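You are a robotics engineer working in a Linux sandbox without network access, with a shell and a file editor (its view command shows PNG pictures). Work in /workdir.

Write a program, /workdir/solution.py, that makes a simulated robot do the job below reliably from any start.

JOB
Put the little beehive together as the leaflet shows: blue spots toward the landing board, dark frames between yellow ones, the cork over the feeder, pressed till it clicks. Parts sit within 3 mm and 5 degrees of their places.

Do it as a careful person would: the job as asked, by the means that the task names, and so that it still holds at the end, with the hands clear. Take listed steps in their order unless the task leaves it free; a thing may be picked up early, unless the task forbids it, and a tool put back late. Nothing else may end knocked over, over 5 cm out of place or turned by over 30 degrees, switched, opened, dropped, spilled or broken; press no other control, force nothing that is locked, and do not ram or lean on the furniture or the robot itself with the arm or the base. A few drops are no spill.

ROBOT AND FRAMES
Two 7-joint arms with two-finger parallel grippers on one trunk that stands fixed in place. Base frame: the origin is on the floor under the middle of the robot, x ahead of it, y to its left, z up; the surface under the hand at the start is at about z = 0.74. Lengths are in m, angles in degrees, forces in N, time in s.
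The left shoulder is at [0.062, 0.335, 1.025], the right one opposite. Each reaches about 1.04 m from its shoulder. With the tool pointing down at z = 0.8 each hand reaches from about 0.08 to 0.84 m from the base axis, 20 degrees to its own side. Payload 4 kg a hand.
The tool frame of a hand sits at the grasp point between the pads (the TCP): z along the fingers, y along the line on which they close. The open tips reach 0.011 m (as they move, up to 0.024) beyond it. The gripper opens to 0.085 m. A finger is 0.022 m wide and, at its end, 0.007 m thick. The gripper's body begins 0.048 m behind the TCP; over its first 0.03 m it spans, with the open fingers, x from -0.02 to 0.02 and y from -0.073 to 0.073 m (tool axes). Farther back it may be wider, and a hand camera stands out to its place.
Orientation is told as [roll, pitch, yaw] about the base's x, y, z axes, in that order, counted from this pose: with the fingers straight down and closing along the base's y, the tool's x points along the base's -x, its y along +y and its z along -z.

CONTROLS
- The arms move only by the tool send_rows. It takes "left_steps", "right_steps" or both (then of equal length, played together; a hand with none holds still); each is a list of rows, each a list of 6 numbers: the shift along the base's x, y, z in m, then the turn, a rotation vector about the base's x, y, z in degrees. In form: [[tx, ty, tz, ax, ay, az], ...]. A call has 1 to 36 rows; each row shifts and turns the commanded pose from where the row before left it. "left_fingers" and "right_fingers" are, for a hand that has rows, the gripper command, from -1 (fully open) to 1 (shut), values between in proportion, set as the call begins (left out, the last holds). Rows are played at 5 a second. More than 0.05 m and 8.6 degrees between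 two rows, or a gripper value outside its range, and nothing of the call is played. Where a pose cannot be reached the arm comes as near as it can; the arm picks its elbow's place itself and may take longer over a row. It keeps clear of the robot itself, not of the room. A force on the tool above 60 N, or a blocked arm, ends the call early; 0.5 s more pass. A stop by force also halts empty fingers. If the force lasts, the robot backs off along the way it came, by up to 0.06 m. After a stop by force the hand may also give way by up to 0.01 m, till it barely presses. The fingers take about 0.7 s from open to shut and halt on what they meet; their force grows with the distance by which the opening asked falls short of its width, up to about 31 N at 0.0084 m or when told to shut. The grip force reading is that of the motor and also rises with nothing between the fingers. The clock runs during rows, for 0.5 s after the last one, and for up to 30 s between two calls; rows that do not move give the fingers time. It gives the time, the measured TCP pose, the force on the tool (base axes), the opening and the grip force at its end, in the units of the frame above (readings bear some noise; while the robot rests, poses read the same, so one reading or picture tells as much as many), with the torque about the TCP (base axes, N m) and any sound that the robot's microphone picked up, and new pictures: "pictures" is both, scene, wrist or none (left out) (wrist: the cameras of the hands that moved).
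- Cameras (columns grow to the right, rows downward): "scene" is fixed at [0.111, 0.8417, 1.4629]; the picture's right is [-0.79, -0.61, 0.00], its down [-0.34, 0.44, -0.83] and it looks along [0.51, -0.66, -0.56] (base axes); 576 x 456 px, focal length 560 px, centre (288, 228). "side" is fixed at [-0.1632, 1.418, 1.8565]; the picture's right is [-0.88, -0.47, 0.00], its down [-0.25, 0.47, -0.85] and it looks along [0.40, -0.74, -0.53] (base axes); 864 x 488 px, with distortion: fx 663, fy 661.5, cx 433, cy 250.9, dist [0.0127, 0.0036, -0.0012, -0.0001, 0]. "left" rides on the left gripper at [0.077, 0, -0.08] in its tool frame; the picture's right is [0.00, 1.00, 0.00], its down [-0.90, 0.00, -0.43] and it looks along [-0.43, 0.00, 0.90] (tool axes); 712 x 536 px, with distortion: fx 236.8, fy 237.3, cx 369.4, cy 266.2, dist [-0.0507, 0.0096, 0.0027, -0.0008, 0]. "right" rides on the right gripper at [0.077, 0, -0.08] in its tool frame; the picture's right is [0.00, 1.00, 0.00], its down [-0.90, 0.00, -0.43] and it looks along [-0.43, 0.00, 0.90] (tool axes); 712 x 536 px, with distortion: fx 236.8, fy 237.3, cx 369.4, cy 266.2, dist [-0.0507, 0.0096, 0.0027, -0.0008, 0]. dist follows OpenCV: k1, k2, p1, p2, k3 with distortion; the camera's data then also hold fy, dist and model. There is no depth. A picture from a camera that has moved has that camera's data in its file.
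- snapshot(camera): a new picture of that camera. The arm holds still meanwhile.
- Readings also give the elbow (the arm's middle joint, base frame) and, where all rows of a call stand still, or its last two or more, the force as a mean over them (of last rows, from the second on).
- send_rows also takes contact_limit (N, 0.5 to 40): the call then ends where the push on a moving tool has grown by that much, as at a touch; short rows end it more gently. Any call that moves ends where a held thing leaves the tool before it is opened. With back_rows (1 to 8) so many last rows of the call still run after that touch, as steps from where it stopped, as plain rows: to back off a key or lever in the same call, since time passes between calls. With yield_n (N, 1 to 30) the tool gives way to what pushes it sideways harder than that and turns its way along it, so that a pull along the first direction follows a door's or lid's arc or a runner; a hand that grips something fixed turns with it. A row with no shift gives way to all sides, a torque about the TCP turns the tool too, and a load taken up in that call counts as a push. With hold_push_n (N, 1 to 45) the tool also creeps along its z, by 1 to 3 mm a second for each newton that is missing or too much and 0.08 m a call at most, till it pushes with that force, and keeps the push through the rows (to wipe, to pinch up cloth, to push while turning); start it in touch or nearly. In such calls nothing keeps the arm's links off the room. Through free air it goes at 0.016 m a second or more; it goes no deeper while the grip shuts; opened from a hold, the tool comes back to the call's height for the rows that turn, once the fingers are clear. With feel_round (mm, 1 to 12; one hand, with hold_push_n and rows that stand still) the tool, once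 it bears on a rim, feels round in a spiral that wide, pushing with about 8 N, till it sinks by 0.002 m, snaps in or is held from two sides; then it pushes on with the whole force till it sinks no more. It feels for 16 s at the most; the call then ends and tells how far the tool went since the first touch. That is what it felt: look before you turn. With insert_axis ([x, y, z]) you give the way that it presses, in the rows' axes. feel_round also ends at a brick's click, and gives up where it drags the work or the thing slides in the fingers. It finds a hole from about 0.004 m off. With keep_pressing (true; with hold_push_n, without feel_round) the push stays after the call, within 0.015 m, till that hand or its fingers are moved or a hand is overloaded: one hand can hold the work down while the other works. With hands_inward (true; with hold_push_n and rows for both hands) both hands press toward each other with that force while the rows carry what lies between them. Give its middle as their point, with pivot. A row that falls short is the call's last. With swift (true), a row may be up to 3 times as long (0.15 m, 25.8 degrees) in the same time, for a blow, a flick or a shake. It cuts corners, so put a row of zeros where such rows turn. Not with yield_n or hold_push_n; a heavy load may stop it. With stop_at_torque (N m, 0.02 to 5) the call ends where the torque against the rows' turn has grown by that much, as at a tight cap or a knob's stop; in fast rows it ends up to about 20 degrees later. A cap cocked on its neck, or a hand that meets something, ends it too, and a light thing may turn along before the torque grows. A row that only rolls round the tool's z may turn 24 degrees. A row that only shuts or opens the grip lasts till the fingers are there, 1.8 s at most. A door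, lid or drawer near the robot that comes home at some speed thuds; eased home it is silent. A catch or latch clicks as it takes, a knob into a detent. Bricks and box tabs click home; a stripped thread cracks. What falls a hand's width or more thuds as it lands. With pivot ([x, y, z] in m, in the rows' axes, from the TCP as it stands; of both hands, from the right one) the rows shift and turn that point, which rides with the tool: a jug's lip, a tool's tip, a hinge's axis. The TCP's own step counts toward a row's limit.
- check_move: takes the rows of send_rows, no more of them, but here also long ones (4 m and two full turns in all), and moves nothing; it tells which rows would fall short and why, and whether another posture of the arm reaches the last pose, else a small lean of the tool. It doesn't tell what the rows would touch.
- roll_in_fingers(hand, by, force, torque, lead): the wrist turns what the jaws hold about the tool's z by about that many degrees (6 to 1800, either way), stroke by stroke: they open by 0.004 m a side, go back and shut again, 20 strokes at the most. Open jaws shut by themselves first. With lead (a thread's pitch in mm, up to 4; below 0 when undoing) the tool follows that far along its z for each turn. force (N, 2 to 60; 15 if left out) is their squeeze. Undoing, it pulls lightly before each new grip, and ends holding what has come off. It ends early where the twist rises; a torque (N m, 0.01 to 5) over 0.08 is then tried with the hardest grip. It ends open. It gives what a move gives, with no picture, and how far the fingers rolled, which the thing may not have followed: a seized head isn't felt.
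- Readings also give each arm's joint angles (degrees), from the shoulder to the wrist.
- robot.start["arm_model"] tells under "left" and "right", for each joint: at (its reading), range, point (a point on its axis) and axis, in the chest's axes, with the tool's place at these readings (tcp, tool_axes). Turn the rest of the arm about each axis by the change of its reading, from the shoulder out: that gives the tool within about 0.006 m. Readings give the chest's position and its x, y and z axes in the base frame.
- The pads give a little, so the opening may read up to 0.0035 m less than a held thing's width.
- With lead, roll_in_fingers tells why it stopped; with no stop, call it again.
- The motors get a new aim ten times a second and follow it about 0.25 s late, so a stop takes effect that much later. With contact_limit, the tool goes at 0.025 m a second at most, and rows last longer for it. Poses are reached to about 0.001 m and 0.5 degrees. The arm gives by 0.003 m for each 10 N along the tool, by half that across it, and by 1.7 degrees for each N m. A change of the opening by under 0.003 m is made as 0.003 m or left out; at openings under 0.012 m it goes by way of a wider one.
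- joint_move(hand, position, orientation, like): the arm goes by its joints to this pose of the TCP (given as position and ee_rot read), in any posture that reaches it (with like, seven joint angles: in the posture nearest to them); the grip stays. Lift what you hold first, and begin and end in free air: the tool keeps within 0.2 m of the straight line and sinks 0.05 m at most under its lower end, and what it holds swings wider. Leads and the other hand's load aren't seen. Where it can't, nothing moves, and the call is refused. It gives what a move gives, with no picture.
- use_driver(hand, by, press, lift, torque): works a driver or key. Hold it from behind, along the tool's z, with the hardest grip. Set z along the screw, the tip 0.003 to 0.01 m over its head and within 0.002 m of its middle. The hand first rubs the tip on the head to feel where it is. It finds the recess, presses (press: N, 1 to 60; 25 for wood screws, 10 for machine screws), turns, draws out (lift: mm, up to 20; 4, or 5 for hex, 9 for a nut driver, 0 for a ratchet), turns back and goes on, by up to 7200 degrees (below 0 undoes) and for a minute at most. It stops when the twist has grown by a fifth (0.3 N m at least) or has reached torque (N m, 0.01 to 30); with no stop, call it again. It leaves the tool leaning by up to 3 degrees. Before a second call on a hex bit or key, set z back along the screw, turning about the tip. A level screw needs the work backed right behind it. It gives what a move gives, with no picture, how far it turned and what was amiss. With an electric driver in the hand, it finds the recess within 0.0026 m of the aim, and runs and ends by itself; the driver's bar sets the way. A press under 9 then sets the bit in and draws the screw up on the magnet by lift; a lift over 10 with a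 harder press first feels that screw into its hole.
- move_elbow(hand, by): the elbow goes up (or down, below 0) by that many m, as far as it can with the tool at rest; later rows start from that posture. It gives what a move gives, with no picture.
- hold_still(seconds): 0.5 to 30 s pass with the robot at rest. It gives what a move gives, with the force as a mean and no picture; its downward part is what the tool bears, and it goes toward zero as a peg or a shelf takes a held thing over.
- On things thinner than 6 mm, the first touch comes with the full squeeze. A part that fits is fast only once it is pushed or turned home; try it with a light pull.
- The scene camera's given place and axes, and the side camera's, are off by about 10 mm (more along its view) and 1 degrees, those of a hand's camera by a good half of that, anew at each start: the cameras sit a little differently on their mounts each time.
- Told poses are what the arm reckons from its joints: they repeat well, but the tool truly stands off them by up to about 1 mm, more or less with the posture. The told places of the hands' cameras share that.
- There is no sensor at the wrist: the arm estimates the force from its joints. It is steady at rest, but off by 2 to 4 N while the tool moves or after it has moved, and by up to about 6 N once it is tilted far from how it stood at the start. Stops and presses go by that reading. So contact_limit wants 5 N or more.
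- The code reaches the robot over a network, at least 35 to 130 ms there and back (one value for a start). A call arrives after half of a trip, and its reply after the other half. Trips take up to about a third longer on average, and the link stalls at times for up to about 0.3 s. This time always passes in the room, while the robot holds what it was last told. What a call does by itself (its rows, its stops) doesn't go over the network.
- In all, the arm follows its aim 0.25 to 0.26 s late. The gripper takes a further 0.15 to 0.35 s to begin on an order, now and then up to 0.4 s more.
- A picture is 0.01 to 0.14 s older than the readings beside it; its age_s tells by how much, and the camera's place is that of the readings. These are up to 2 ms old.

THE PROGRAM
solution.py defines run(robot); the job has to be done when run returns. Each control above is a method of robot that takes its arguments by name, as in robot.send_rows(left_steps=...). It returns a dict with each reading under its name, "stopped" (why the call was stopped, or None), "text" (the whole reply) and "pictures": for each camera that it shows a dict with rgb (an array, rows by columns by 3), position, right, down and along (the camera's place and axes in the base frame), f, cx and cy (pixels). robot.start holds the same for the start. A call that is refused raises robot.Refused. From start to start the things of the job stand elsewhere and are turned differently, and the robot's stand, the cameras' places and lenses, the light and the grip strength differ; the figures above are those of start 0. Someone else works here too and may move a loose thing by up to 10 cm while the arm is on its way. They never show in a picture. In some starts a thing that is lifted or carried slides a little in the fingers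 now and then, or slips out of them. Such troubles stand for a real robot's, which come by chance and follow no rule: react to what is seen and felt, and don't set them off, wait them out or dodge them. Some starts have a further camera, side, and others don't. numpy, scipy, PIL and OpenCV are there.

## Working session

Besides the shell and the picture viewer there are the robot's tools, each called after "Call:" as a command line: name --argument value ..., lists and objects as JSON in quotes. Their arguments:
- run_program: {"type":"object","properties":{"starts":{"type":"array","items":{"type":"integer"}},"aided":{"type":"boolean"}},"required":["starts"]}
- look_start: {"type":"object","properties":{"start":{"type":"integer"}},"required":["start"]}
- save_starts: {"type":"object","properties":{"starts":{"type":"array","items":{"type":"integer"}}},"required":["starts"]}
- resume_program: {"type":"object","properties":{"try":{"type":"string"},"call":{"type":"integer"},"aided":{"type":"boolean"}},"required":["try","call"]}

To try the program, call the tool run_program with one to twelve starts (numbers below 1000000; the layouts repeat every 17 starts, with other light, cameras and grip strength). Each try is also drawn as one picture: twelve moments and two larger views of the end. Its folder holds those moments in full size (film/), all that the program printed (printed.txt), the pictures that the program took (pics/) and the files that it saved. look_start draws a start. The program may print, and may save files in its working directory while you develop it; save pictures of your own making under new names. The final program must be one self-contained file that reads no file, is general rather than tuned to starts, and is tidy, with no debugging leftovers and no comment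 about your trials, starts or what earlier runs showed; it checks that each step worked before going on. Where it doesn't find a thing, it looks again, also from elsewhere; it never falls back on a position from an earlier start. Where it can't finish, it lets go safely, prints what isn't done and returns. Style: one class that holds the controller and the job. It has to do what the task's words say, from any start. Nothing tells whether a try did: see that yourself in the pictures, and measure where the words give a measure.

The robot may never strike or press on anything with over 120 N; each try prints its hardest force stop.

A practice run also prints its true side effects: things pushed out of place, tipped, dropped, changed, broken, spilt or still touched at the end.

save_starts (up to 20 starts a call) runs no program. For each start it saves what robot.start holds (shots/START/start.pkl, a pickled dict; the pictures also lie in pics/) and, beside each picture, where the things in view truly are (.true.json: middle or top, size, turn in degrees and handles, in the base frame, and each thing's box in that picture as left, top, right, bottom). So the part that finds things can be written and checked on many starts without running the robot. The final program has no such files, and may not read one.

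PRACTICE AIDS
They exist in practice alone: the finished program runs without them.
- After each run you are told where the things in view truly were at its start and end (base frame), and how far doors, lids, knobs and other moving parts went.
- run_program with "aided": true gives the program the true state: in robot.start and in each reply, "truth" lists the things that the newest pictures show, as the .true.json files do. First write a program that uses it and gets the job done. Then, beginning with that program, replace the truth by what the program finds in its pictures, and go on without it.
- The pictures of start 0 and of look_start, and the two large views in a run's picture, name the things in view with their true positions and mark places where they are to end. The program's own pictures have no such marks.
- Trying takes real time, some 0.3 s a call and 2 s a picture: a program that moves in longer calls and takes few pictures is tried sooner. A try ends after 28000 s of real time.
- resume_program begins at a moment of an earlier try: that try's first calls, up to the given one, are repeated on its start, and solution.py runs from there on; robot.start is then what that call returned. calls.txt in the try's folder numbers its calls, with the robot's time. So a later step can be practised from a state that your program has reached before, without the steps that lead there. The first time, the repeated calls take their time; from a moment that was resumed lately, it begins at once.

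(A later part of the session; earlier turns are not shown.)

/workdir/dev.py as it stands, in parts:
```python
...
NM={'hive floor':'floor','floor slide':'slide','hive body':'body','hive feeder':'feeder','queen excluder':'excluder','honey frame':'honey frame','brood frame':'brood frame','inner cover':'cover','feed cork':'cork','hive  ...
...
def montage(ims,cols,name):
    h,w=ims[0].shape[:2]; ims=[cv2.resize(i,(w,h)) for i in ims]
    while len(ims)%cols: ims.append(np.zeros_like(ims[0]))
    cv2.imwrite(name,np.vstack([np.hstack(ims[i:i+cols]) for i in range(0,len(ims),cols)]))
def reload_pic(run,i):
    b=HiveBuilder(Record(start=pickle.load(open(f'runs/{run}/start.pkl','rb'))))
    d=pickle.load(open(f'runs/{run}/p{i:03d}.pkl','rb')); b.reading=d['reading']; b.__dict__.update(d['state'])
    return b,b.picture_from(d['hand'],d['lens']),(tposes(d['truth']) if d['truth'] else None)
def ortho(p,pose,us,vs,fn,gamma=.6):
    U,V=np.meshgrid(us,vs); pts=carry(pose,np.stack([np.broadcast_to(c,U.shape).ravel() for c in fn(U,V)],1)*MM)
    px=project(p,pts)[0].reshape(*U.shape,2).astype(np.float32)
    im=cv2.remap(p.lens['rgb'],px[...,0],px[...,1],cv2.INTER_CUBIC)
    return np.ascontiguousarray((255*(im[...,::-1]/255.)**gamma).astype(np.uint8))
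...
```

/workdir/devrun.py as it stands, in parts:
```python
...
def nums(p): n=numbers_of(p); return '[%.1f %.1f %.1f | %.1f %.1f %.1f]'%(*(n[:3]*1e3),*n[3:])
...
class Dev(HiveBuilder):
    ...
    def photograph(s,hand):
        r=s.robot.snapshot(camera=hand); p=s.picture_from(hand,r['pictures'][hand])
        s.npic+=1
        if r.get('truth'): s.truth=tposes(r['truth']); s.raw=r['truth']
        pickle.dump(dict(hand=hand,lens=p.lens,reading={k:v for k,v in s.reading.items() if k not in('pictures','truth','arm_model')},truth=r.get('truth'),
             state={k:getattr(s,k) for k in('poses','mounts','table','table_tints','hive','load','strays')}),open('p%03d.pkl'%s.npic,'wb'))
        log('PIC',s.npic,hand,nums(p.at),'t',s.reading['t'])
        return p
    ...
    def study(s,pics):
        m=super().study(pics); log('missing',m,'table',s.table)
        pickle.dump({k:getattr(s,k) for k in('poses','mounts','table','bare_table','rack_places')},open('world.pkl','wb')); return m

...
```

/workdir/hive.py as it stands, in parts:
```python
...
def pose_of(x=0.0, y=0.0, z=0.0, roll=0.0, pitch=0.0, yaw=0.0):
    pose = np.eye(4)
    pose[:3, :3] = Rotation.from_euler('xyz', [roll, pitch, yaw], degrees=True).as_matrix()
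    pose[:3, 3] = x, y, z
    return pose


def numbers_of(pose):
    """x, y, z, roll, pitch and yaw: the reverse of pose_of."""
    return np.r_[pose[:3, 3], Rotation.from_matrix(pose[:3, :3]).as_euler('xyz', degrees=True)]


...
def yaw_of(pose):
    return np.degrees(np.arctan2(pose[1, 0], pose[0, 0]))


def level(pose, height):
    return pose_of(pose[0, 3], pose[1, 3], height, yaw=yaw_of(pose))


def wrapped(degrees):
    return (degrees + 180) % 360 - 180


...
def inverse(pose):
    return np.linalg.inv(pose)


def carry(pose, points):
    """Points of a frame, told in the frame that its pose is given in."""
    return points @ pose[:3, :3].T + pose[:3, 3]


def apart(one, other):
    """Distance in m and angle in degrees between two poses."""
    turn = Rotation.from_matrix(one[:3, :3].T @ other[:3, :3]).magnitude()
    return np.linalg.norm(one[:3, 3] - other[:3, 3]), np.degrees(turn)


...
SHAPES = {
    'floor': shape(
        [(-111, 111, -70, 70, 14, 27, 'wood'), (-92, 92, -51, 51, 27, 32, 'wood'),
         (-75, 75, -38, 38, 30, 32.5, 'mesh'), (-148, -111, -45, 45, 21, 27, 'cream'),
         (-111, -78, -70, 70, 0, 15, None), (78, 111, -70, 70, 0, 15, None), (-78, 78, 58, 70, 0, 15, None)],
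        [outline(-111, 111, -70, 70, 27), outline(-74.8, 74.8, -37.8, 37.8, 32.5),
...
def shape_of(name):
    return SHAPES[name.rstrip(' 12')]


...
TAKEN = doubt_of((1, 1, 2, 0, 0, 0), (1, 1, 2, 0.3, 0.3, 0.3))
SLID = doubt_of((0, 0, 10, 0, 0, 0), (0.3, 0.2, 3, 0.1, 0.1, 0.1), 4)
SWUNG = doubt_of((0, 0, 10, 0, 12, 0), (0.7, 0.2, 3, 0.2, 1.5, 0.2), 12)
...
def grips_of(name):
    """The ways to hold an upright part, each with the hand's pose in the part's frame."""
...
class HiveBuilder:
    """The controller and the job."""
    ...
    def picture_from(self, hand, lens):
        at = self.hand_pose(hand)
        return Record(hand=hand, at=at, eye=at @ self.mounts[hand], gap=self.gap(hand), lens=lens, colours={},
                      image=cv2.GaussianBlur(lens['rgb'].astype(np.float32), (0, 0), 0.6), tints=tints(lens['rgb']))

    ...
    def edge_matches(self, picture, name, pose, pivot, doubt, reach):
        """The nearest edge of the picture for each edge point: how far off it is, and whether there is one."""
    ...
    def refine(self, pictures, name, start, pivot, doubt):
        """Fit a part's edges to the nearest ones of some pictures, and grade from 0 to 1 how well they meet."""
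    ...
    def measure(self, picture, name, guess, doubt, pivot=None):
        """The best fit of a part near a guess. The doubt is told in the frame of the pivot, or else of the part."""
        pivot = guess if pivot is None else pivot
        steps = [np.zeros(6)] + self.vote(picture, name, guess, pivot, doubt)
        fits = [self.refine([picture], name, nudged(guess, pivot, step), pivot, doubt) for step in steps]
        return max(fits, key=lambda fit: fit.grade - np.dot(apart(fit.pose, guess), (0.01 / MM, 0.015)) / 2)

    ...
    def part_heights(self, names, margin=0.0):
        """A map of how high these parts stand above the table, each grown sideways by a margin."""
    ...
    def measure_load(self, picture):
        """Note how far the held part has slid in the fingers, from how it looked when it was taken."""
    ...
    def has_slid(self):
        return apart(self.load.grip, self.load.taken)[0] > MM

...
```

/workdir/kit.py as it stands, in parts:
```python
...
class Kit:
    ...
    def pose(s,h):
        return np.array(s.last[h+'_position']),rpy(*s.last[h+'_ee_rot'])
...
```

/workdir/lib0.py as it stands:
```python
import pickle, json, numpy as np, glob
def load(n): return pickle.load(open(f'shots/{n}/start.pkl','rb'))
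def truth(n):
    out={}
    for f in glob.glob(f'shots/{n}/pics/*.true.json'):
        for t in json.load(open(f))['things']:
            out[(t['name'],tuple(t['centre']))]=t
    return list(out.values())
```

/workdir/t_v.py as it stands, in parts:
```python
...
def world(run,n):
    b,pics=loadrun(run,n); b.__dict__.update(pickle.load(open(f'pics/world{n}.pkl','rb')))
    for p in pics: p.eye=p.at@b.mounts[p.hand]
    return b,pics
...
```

View /workdir/v.png

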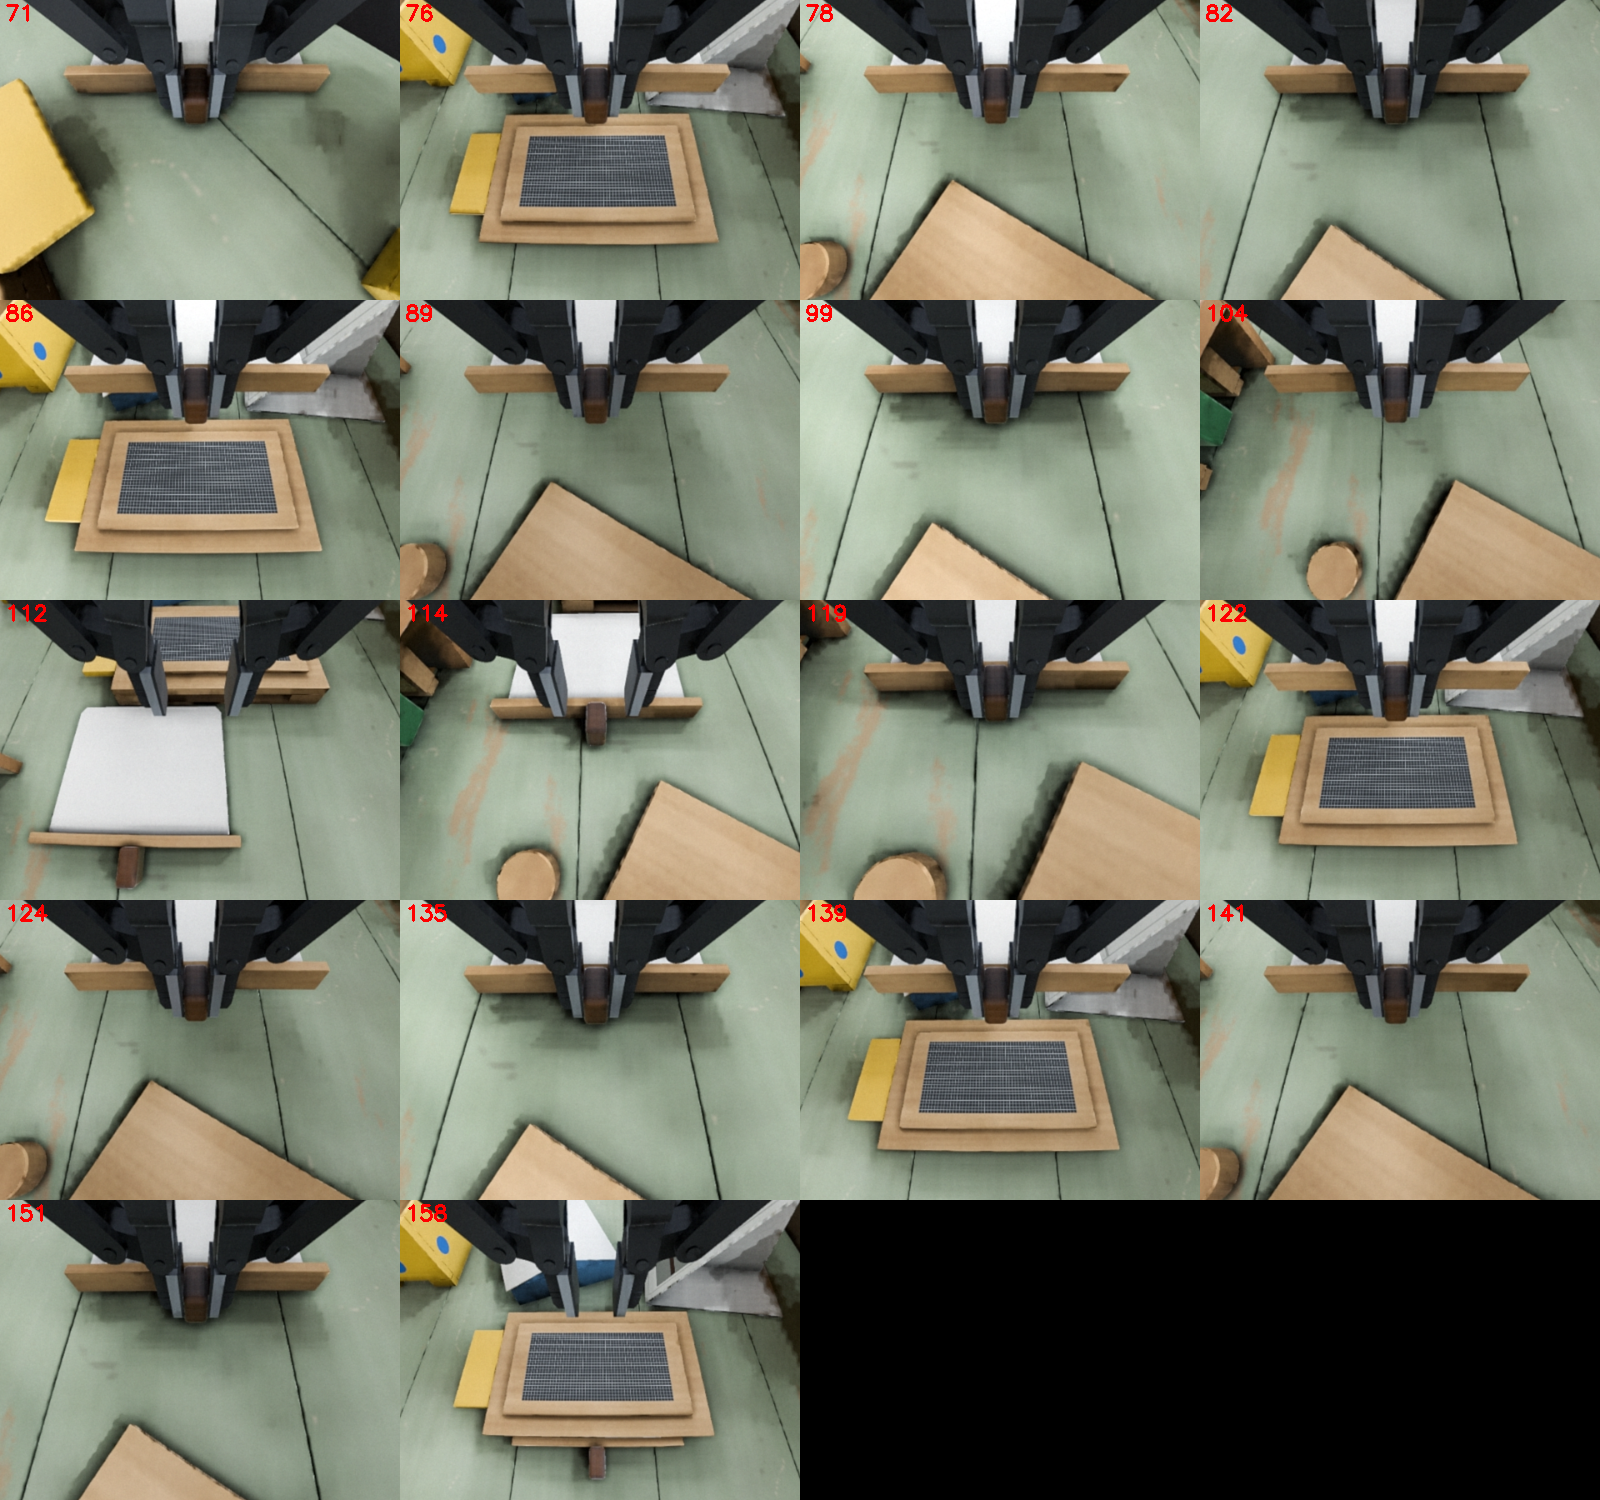

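```bash
cd /workdir; cat > t_rep.py <<'E'
from dev import *
from devrun import nums
import json,sys
def plain(run,ref):
    start=pickle.load(open(f'runs/{ref}/start.pkl','rb')); b=HiveBuilder(Record(start=start)); nominal=dict(b.mounts)
    b.__dict__.update(pickle.load(open(f'runs/{ref}/world.pkl','rb')))
    def pic(k,gap):
        f=glob.glob(f'runs/{run}/pics/{k:03d}_*.png')[0]; hand=f.split('_')[-1][:-4]; j=json.load(open(f[:-3]+'json'))
        lens=dict(j,rgb=cv2.imread(f)[...,::-1].copy())
        eye=pose_of(*j['position']); eye[:3,:3]=Rotation.from_matrix(np.array([j['right'],j['down'],j['along']]).T).as_matrix()
        n=numbers_of(eye@inverse(nominal[hand]))
        b.reading=dict(b.reading); b.reading.update({hand+'_position':n[:3],hand+'_ee_rot':n[3:],hand+'_finger_gap':gap})
        return b.picture_from(hand,lens)
    return b,pic
if __name__=='__main__':
    b,pic=plain('029_start50','030_start50')
    b.poses['floor']=pose_of(.6325,.22,b.table); del b.poses['cover']
    for first,rest in ((71,(76,78,82,86,89,99)),(119,(122,124,135,139,141,151))):
        p=pic(first,.013); g=min(grips_of('slide'),key=lambda g:g.cost+abs(wrapped(yaw_of(g.at)-90))/100); taken=inverse(g.at)
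        print(nums(p.at),nums(g.at))
        fit=b.measure(p,'slide',p.at@taken,TAKEN,p.at); print('taken g %.2f s %.2f'%(fit.grade,fit.seen),nums(inverse(p.at@taken)@fit.pose))
        b.load=Record(name='slide',hand='left',width=.013,taken=taken,grip=taken,semblance=inverse(p.at)@fit.pose)
        for k in rest:
            p=pic(k,.013); pivot=level(p.at,p.at[2,3]); looked=p.at@b.load.semblance
            f=b.measure(p,'slide',looked,SWUNG,pivot); f0=b.refine([p],'slide',looked,pivot,SWUNG)
            b.measure_load(p); print(k,'g %.2f s %.2f met %.2f'%(f.grade,f.seen,f.met),nums(inverse(pivot)@f.pose@inverse(looked)@pivot),'| plain g %.2f'%f0.grade,nums(inverse(pivot)@f0.pose@inverse(looked)@pivot),b.has_slid())
E
python t_rep.py
```

```text
[411.0 238.0 768.0 | -0.1 0.0 -129.2] [0.0 -92.5 28.0 | 0.0 0.0 90.0]
taken g 0.65 s 0.10 [-0.3 -0.9 -0.3 | -0.0 0.1 -0.1]
76 g 0.82 s 0.10 met 0.86 [-0.1 -0.0 0.5 | -0.0 0.5 -0.0] | plain g 0.82 [-0.1 -0.0 0.5 | -0.0 0.5 -0.0] False
78 g 0.82 s 0.10 met 0.86 [-0.1 -0.1 -0.2 | -0.1 -1.0 -0.0] | plain g 0.80 [-0.0 -0.0 0.1 | -0.1 0.1 -0.0] False
82 g 0.88 s 0.10 met 0.91 [-0.4 -0.0 -1.2 | -0.1 -3.6 -0.0] | plain g 0.77 [0.1 -0.0 -0.1 | -0.0 -0.0 -0.0] True
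86 g 0.82 s 0.10 met 0.86 [-0.1 -0.0 0.4 | -0.0 0.5 -0.0] | plain g 0.82 [-0.1 -0.0 0.4 | -0.0 0.5 -0.0] False
89 g 0.82 s 0.10 met 0.86 [-0.0 -0.1 -0.1 | -0.1 -0.2 -0.0] | plain g 0.82 [-0.0 -0.1 -0.1 | -0.1 -0.2 -0.0] False
99 g 0.94 s 0.09 met 0.95 [0.4 -0.1 0.0 | -0.1 -0.3 -0.0] | plain g 0.94 [0.4 -0.1 0.0 | -0.1 -0.3 -0.0] False
[560.9 -9.0 767.6 | -0.2 0.1 89.9] [0.0 -92.5 28.0 | 0.0 0.0 90.0]
taken g 0.75 s 0.09 [-0.5 0.5 0.5 | -0.0 0.0 -0.0]
122 g 0.75 s 0.09 met 0.81 [0.1 -0.0 0.4 | -0.0 1.0 -0.0] | plain g 0.75 [0.1 -0.0 0.4 | -0.0 1.0 -0.0] False
124 g 0.75 s 0.09 met 0.81 [0.3 -0.1 0.3 | -0.1 1.2 -0.1] | plain g 0.75 [0.3 -0.1 0.3 | -0.1 1.2 -0.1] False
135 g 0.88 s 0.10 met 0.91 [-0.9 -0.0 -0.6 | 0.0 1.1 -0.0] | plain g 0.44 [-0.3 -0.0 -0.5 | -0.1 0.8 -0.0] False
139 g 0.80 s 0.09 met 0.84 [-0.1 -0.0 -4.1 | 0.0 -12.5 -0.0] | plain g 0.50 [-0.0 -0.1 -0.3 | -0.1 0.5 -0.0] True
141 g 0.88 s 0.10 met 0.91 [-0.8 -0.0 -0.3 | 0.0 2.1 -0.1] | plain g 0.56 [0.0 -0.0 -0.4 | -0.1 0.5 -0.0] True
151 g 0.75 s 0.09 met 0.81 [0.0 -0.1 -0.3 | -0.1 0.9 -0.0] | plain g 0.75 [0.0 -0.1 -0.3 | -0.1 0.9 -0.0] False
```

```bash
cd /workdir; cat t_slides.py | head -40; cat t_held.py | head -40; ls runs | tr '\n' ' '; df -h /workdir | tail -1
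```

```text
from dev import *
from devrun import nums
import sys
for run in sorted(glob.glob('runs/*')):
    if not any(run.startswith('runs/'+a) for a in sys.argv[1:]): continue
    out=[]
    for f in sorted(glob.glob(run+'/p[0-9]*.pkl')):
        d=pickle.load(open(f,'rb')); L=d['state'].get('load')
        if not L or not d['truth'] or L.hand!=d['hand']: continue
        at=pose_of(*d['reading'][L.hand+'_position'],*d['reading'][L.hand+'_ee_rot'])
        g=min(grips_of(L.name),key=lambda g:apart(inverse(g.at),L.grip)[0]*1e3+apart(inverse(g.at),L.grip)[1])
        P=at@inverse(g.at); bx=shape_of(L.name).boxes; c=carry(P,(bx[...,0].min(0)+bx[...,1].max(0))/2)
        ts=[t for t in d['truth'] if NM.get(t['name'])==L.name.rstrip(' 12')]
        if not ts: continue
        t=min(ts,key=lambda t:np.linalg.norm(t['centre']-c)); e=(t['centre']-c)*1e3@level(at,0)[:3,:3]
        if abs(e).max()>2.2 or t['tilt']>1: out.append('%s %s %s t%d'%(f[-7:-4],L.name[:5],e.round(0).astype(int),t['tilt']))
    print(run[5:],' | '.join(out))
from dev import *
from devrun import nums
def held(runs,kinds):
    for run in sorted(glob.glob('runs/*')):
        if not any(run.startswith('runs/'+a) for a in runs): continue
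        for f in sorted(glob.glob(run+'/p[0-9]*.pkl')):
            d=pickle.load(open(f,'rb')); L=d['state'].get('load')
            if not L or L.hand!=d['hand'] or L.name.rstrip(' 12') not in kinds: continue
            b,p,T=reload_pic(run[5:],int(f[-7:-4]))
            g=min(grips_of(L.name),key=lambda g:apart(inverse(g.at),L.grip)[0]*1e3+apart(inverse(g.at),L.grip)[1])
            yield run[5:]+':'+f[-7:-4],b,p,L.name,p.at@inverse(g.at),g
if __name__=='__main__':
    rows=[]
    for kind in INS:
        ims=[]
        for tag,b,p,n,P,g in held(['020'],[kind]):
            if len(ims)>=7 or int(tag[-1])%2: continue
            s=np.sign((inverse(P)@p.eye)[1,3])
            im=ortho(p,P,np.arange(-20,20,.2),np.arange(-62,72,.3),lambda U,V:(U,s*V,8.5),gamma=.7)
            o=np.array([np.array(q) for q in shape_of(n).edges]); Q=carry(P,o); seen=b.in_view(p,Q,{n:P}); e=carry(inverse(P),p.eye[:3,3])
            q=e+(o-e)*((.0085-e[2])/(o[:,2]-e[2]))[:,None]
            for x,y,_ in q[seen]*1e3:
                if abs(x)<1.6: cv2.circle(im,(int((x+20)*5),int((s*y+62)/.3)),1,(0,0,255),-1)
            cv2.putText(im,tag[-6:]+' %d'%numbers_of(g.at)[4],(0,12),0,.45,(0,255,255)); ims.append(im)
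        while len(ims)<7: ims.append(ims[0]*0)
        rows+=ims
    montage(rows,7,'pics/v.png')
002_start3 003_start7 004_start7 005_start7 006_start2 007_start2 008_start7 009_start1 010_start15 010_start16 010_start7 010_start8 011_start17 011_start18 011_start19 011_start20 011_start21 011_start22 012_start22 013_start22 014_start22 015_start22 016_start22 017_start22 018_start22 019_start22 020_start23 020_start24 020_start25 020_start26 020_start27 020_start28 021_start28 022_start29 022_start30 022_start31 022_start33 022_start37 022_start42 023_start29 023_start30 023_start31 023_start37 024_start31 024_start33 024_start37 025_start43 025_start44 025_start45 026_start43 027_start43 028_start46 028_start47 028_start48 028_start49 029_start50 029_start51 030_start50 /dev/vda        252G  8.6G   73G  11% /
```

```bash
cd /workdir; cat > t_same.py <<'E'
from dev import *
from devrun import nums
from t_rep import plain
import sys
def offsets(b,p,name,rel,reach=3):
    e=b.edge_matches(p,name,p.at@rel,p.at,SLID,reach)
    if e is None: return None
    o=np.full(len(e.seen),np.nan); o[e.seen]=np.where(e.found,e.errors,np.inf); return o
def same(ref,new):
    both=np.isfinite(ref)&~np.isnan(new)
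    return (abs(ref-new)[both]<.6).mean(),both.sum()
b,pic=plain('029_start50','030_start50')
b.poses['floor']=pose_of(.6325,.22,b.table); del b.poses['cover']
for first,rest in ((71,(76,78,82,86,89,99)),(119,(122,124,135,139,141,151))):
    p=pic(first,.013); g=min(grips_of('slide'),key=lambda g:g.cost+abs(wrapped(yaw_of(g.at)-90))/100); taken=inverse(g.at)
    rel=inverse(p.at)@b.measure(p,'slide',p.at@taken,TAKEN,p.at).pose; ref=offsets(b,p,'slide',rel)
    print([ '%.2f/%d'%same(ref,offsets(b,pic(k,.013),'slide',rel)) for k in rest])
rows=[]
for run in sorted(glob.glob('runs/02[3-8]*')+glob.glob('runs/030*')):
    if not os.path.exists(run+'/start.pkl'): continue
    prev=None
    for f in sorted(glob.glob(run+'/p[0-9]*.pkl')):
        k=int(f[-7:-4]); d=pickle.load(open(f,'rb')); L=d['state'].get('load')
        if not L or not d['truth'] or L.hand!=d['hand'] or not hasattr(L,'semblance'): prev=None if not L else prev; continue
        b,p,T=reload_pic(run[5:],k)
        def off(p,truth):
            c=carry(p.at@L.taken,shape_of(L.name).middle); ts=[t for t in truth if NM.get(t['name'])==L.name.rstrip(' 12')]
            if not ts: return None
            t=min(ts,key=lambda t:np.linalg.norm(t['centre']-c)); return (t['centre']-c)*1e3@p.at[:3,:3]
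        if prev is None:
            b0,p0,_=reload_pic(run[5:],k-1); t0=pickle.load(open(f[:-7]+'%03d.pkl'%(k-1),'rb'))['truth']
            prev=(offsets(b0,p0,L.name,L.semblance),off(p0,t0))
        e=off(p,d['truth']); new=offsets(b,p,L.name,L.semblance)
        if e is None or prev[1] is None or new is None or prev[0] is None: continue
        b.measure_load(p)
        rows.append((run[5:],k,L.name,np.linalg.norm(e-prev[1]),*same(prev[0],new),apart(L.grip,L.taken)[0]*1e3,apart(b.load.grip,b.load.taken)))
pickle.dump(rows,open('same.pkl','wb'))
for kind in SHAPES:
    r=[x for x in rows if x[2].rstrip(' 12')==kind]
    if not r: continue
    s=np.array([x[4] for x in r if x[3]<2.2]); print(kind,len(s),'still: pct',np.percentile(s,[0,3,10,50]).round(2),'n',np.percentile([x[5] for x in r],[0,50]),'false',[(x[0],x[1],round(x[4],2),np.round([x[7][0]*1e3,x[7][1]],1)) for x in r if x[3]<2.2 and x[7][0]>.001])
    print('    slid',['%.1f:%.2f:%.1f'%(x[3],x[4],x[7][0]*1e3) for x in r if x[3]>=2.2])
E
python t_same.py 2>&1 | cut -c1-700
```

```text
/workdir/t_same.py:11: RuntimeWarning: invalid value encountered in subtract
  return (abs(ref-new)[both]<.6).mean(),both.sum()
['0.71/21', '0.57/21', '0.67/21', '0.67/21', '0.57/21', '0.10/21']
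['0.71/21', '0.76/21', '0.00/21', '0.14/21', '0.10/21', '0.24/21']
slide 48 still: pct [0.04 0.5  0.63 0.76] n [ 23. 160.] false [('024_start33', 19, np.float64(0.76), array([5. , 3.4])), ('024_start33', 21, np.float64(0.72), array([5. , 3.7])), ('030_start50', 19, np.float64(0.61), array([3.2, 2.6])), ('030_start50', 20, np.float64(0.52), array([2.5, 2. ]))]
    slid ['4.1:0.08:5.8', '2.7:0.07:3.7', '3.7:0.09:3.7', '3.1:0.13:3.7', '7.2:0.15:6.6', '7.4:0.04:7.3', '8.0:0.13:6.2']
body 25 still: pct [0.18 0.19 0.21 0.28] n [137. 182.] false [('024_start37', 28, np.float64(0.23), array([2.3, 0.1])), ('024_start37', 29, np.float64(0.26), array([2.3, 0.1])), ('028_start46', 39, np.float64(0.29), array([2.2, 0. ]))]
    slid ['2.6:0.26:0.0', '2.5:0.32:0.0']
feeder 26 still: pct [0.37 0.4  0.48 0.66] n [ 56. 116.] false [('023_start31', 26, np.float64(0.64), array([2.3, 0. ])), ('028_start46', 49, np.float64(0.72), array([4.3, 0. ]))]
    slid ['2.3:0.34:2.2', '6.7:0.03:4.6']
excluder 10 still: pct [0.14 0.27 0.56 0.79] n [56. 78.] false [('024_start37', 39, np.float64(0.92), array([3.4, 0. ])), ('028_start47', 33, np.float64(0.76), array([4.4, 0. ]))]
    slid ['4.1:0.33:7.1', '6.5:0.24:7.0']
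honey frame 20 still: pct [0.46 0.46 0.47 0.66] n [58.  78.5] false [('028_start47', 38, np.float64(0.56), array([4.7, 0. ])), ('028_start47', 56, np.float64(0.47), array([2.7, 0. ]))]
    slid []
brood frame 18 still: pct [0.62 0.63 0.67 0.74] n [63. 78.] false [('023_start31', 79, np.float64(0.7), array([3.9, 0. ])), ('024_start33', 52, np.float64(0.62), array([4.8, 0. ])), ('024_start33', 57, np.float64(0.72), array([2., 0.]))]
    slid ['3.2:0.31:3.6', '4.0:0.20:4.6']
cover 16 still: pct [0.8  0.8  0.82 0.87] n [135. 138.] false []
    slid ['3.6:0.11:3.4']
cork 8 still: pct [0.74 0.74 0.75 0.81] n [24. 24.] false []
    slid ['2.3:0.71:0.0']
roof 13 still: pct [0.71 0.71 0.72 0.78] n [191. 193.] false []
    slid []
```

```bash
cd /workdir; python - <<'E'
import cv2,numpy as np,glob,json
from dev import montage
fs=sorted(glob.glob('runs/029_start50/pics/*.png'),key=lambda f:int(f.split('/')[-1].split('_')[0]))
fs=[f for f in fs if int(f.split('/')[-1].split('_')[0])>470]
print(len(fs))
out=[]
for f in fs:
    j=json.load(open(f[:-3]+'json')); out.append('%s %s'%(f.split('/')[-1][:5],np.round(np.array(j['position'])*1e3).astype(int)))
print(' | '.join(out))
E
```

```text
63
471_l [ 545   23 1105] | 473_l [ 562  -16 1104] | 475_l [ 601  -32 1104] | 477_l [ 640  -16 1104] | 479_l [570 165 927] | 481_l [510 225 928] | 483_l [450 166 927] | 485_l [510 105 927] | 488_l [692 126 961] | 490_l [632 186 961] | 492_l [572 126 961] | 494_l [632  66 960] | 496_l [ 502   21 1041] | 498_l [ 486   60 1042] | 500_l [ 447   77 1042] | 502_l [ 408   61 1042] | 504_l [ 392   21 1042] | 506_l [ 408  -16 1042] | 508_l [ 447  -33 1042] | 510_l [ 486  -16 1042] | 513_l [ 428 -108 1042] | 515_l [ 411  -68 1042] | 517_l [ 373  -52 1042] | 519_l [ 334  -68 1042] | 521_l [ 317 -108 1042] | 523_l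 [ 334 -146 1042] | 525_l [ 373 -163 1041] | 527_l [ 412 -147 1042] | 529_l [ 469 -213  920] | 531_l [ 409 -153  920] | 533_l [ 348 -214  920] | 535_l [ 409 -274  920] | 546_r [ 458 -218 1054] | 548_r [ 442 -178 1054] | 550_r [ 402 -162 1053] | 552_r [ 364 -178 1054] | 554_r [ 348 -217 1054] | 556_r [ 365 -256 1053] | 558_r [ 404 -272 1053] | 560_r [ 442 -256 1053] | 562_r [ 547 -323  934] | 564_r [ 487 -262  935] | 566_r [ 428 -324  934] | 568_r [ 488 -383  934] | 575_l [ 371 -299  770] | 579_l [ 379 -330  822] | 587_l [ 501 -325  914] | 589_l [ 501 -324  914] | 591_l [ 502 -324  994] | 593_l [ 550 -229  914] | 595_l [ 500 -326  913] | 599_l [ 504 -341  882] | 603_l [ 704  197 1035] | 613_l [ 655  191 1012] | 615_l [ 704  142 1051] | 617_l [579 380 939] | 619_l [579 379 979] | 621_l [578 381 939] | 625_l [578 380 904] | 628_l [ 709  411 1072] | 630_l [ 709  219 1072] | 637_l [ 662  218 1141] | 639_l [ 662  314 1142]
```

```bash
cd /workdir; python - <<'E'
import cv2,numpy as np,glob,json
from dev import montage
fs=sorted(glob.glob('runs/029_start50/pics/*.png'),key=lambda f:int(f.split('/')[-1].split('_')[0]))
num=lambda f:int(f.split('/')[-1].split('_')[0])
print(' | '.join('%s %s'%(f.split('/')[-1][:5],np.round(np.array(json.load(open(f[:-3]+'json'))['position'])*1e3).astype(int)) for f in fs if 385<num(f)<=470))
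sel=[f for f in fs if 385<num(f)<=470]
sel=sel[:14:2]+[f for f in fs if num(f) in (513,529,546,562,575,579,587,595,599)]
ims=[]
for f in sel:
    im=cv2.imread(f); im=cv2.resize(im[::-1,::-1],(427,322)); im=np.ascontiguousarray(im); cv2.putText(im,str(num(f)),(5,20),0,.7,(0,0,255),2); ims.append(im)
montage(ims,4,'v.png')
E
```

```text
393_l [625 247 991] | 396_l [ 626  247 1071] | 398_l [ 696 -178  911] | 402_l [ 703 -184  877] | 405_l [ 634  363 1022] | 407_l [ 682  220 1029] | 413_l [ 624  220 1041] | 415_l [ 576  220 1120] | 418_l [596 -79 888] | 420_l [596 -79 888] | 422_l [ 548 -127  929] | 424_l [548 -31 928] | 427_l [ 581 -107 1042] | 429_l [ 564  -68 1042] | 431_l [ 526  -52 1041] | 433_l [ 487  -68 1042] | 435_l [ 471 -107 1042] | 437_l [ 486 -146 1041] | 439_l [ 526 -162 1042] | 441_l [ 565 -146 1042] | 445_r [ 724 -102 1032] | 447_r [ 708  -63 1032] | 449_r [ 670  -47 1033] | 451_r [ 631  -63 1032] | 453_r [ 615 -102 1032] | 455_r [ 631 -141 1032] | 457_r [ 670 -157 1032] | 459_r [ 708 -140 1032] | 463_l [ 656   22 1104] | 465_l [ 640   61 1104] | 467_l [ 601   78 1105] | 469_l [ 562   61 1105]
```

View /workdir/v.png

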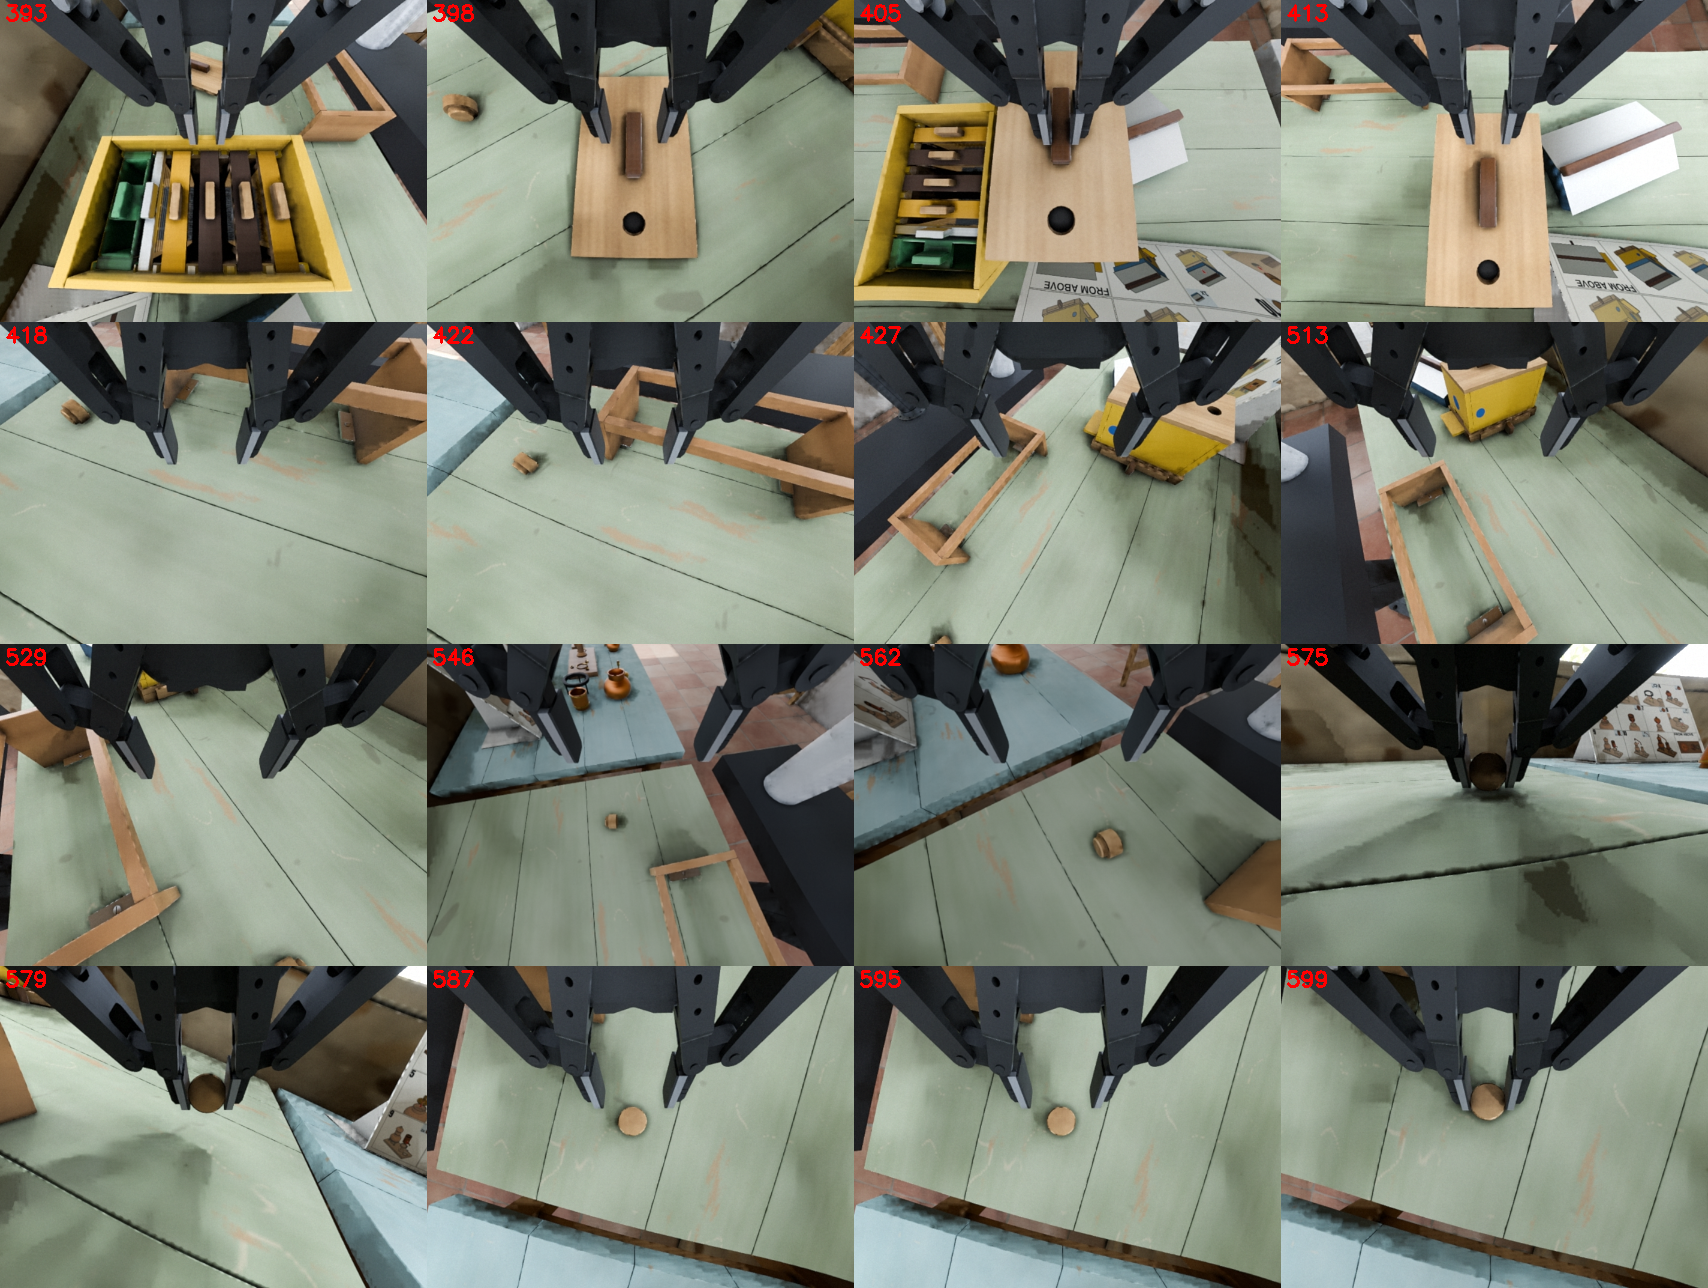

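```bash
cd /workdir; cat > t_rack.py <<'E'
from t_rep import *
b,pic=plain('029_start50','030_start50')
R=b.poses['rack']; print(nums(R))
ims=[]
for k,z in ((513,3),(529,3),(531,3),(521,3),(513,76),(529,76),(531,76),(521,76)):
    p=pic(k,.085); print(k,(inverse(R)@p.eye)[:3,3].round(3))
    im=ortho(p,R,np.arange(-180,180,.5),np.arange(-100,100,.5),lambda U,V:(U,V,z),gamma=.8)
    for x in range(-180,180,20): cv2.line(im,((x+180)*2,0),((x+180)*2,8),(0,0,255)); cv2.putText(im,str(x),((x+180)*2-10,20),0,.3,(0,0,255))
    for y in range(-100,100,20): cv2.line(im,(0,(y+100)*2),(8,(y+100)*2),(0,0,255)); cv2.putText(im,str(y),(10,(y+100)*2+3),0,.3,(0,0,255))
    cv2.rectangle(im,(64,72),(656,328),(255,0,0)); cv2.rectangle(im,(88,96),(632,304),(255,0,0))
    ims.append(im)
montage([ims[i] for i in (0,4,1,5,2,6,3,7)],2,'v.png')
ims=[]
for f in sorted(glob.glob('runs/02[0458]*/world.pkl'))[:16]:
    W=pickle.load(open(f,'rb')); b.poses=W['poses']; b.table=W['table']
    im=np.dstack([W['bare_table']*120+(b.part_heights(b.poses)>0)*100]*3).astype(np.uint8); cv2.putText(im,f[5:16],(5,480),0,.8,(0,0,255),2); ims.append(cv2.resize(im,(425,250)))
montage(ims,4,'pics/v.png')
E
python t_rack.py
```

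```text
[369.0 -70.4 739.7 | 0.0 0.0 90.0]
513 [-0.035 -0.061  0.301]
529 [-0.141 -0.102  0.179]
531 [-0.081 -0.042  0.179]
521 [-0.035  0.05   0.301]
513 [-0.035 -0.061  0.301]
529 [-0.141 -0.102  0.179]
531 [-0.081 -0.042  0.179]
521 [-0.035  0.05   0.301]
```

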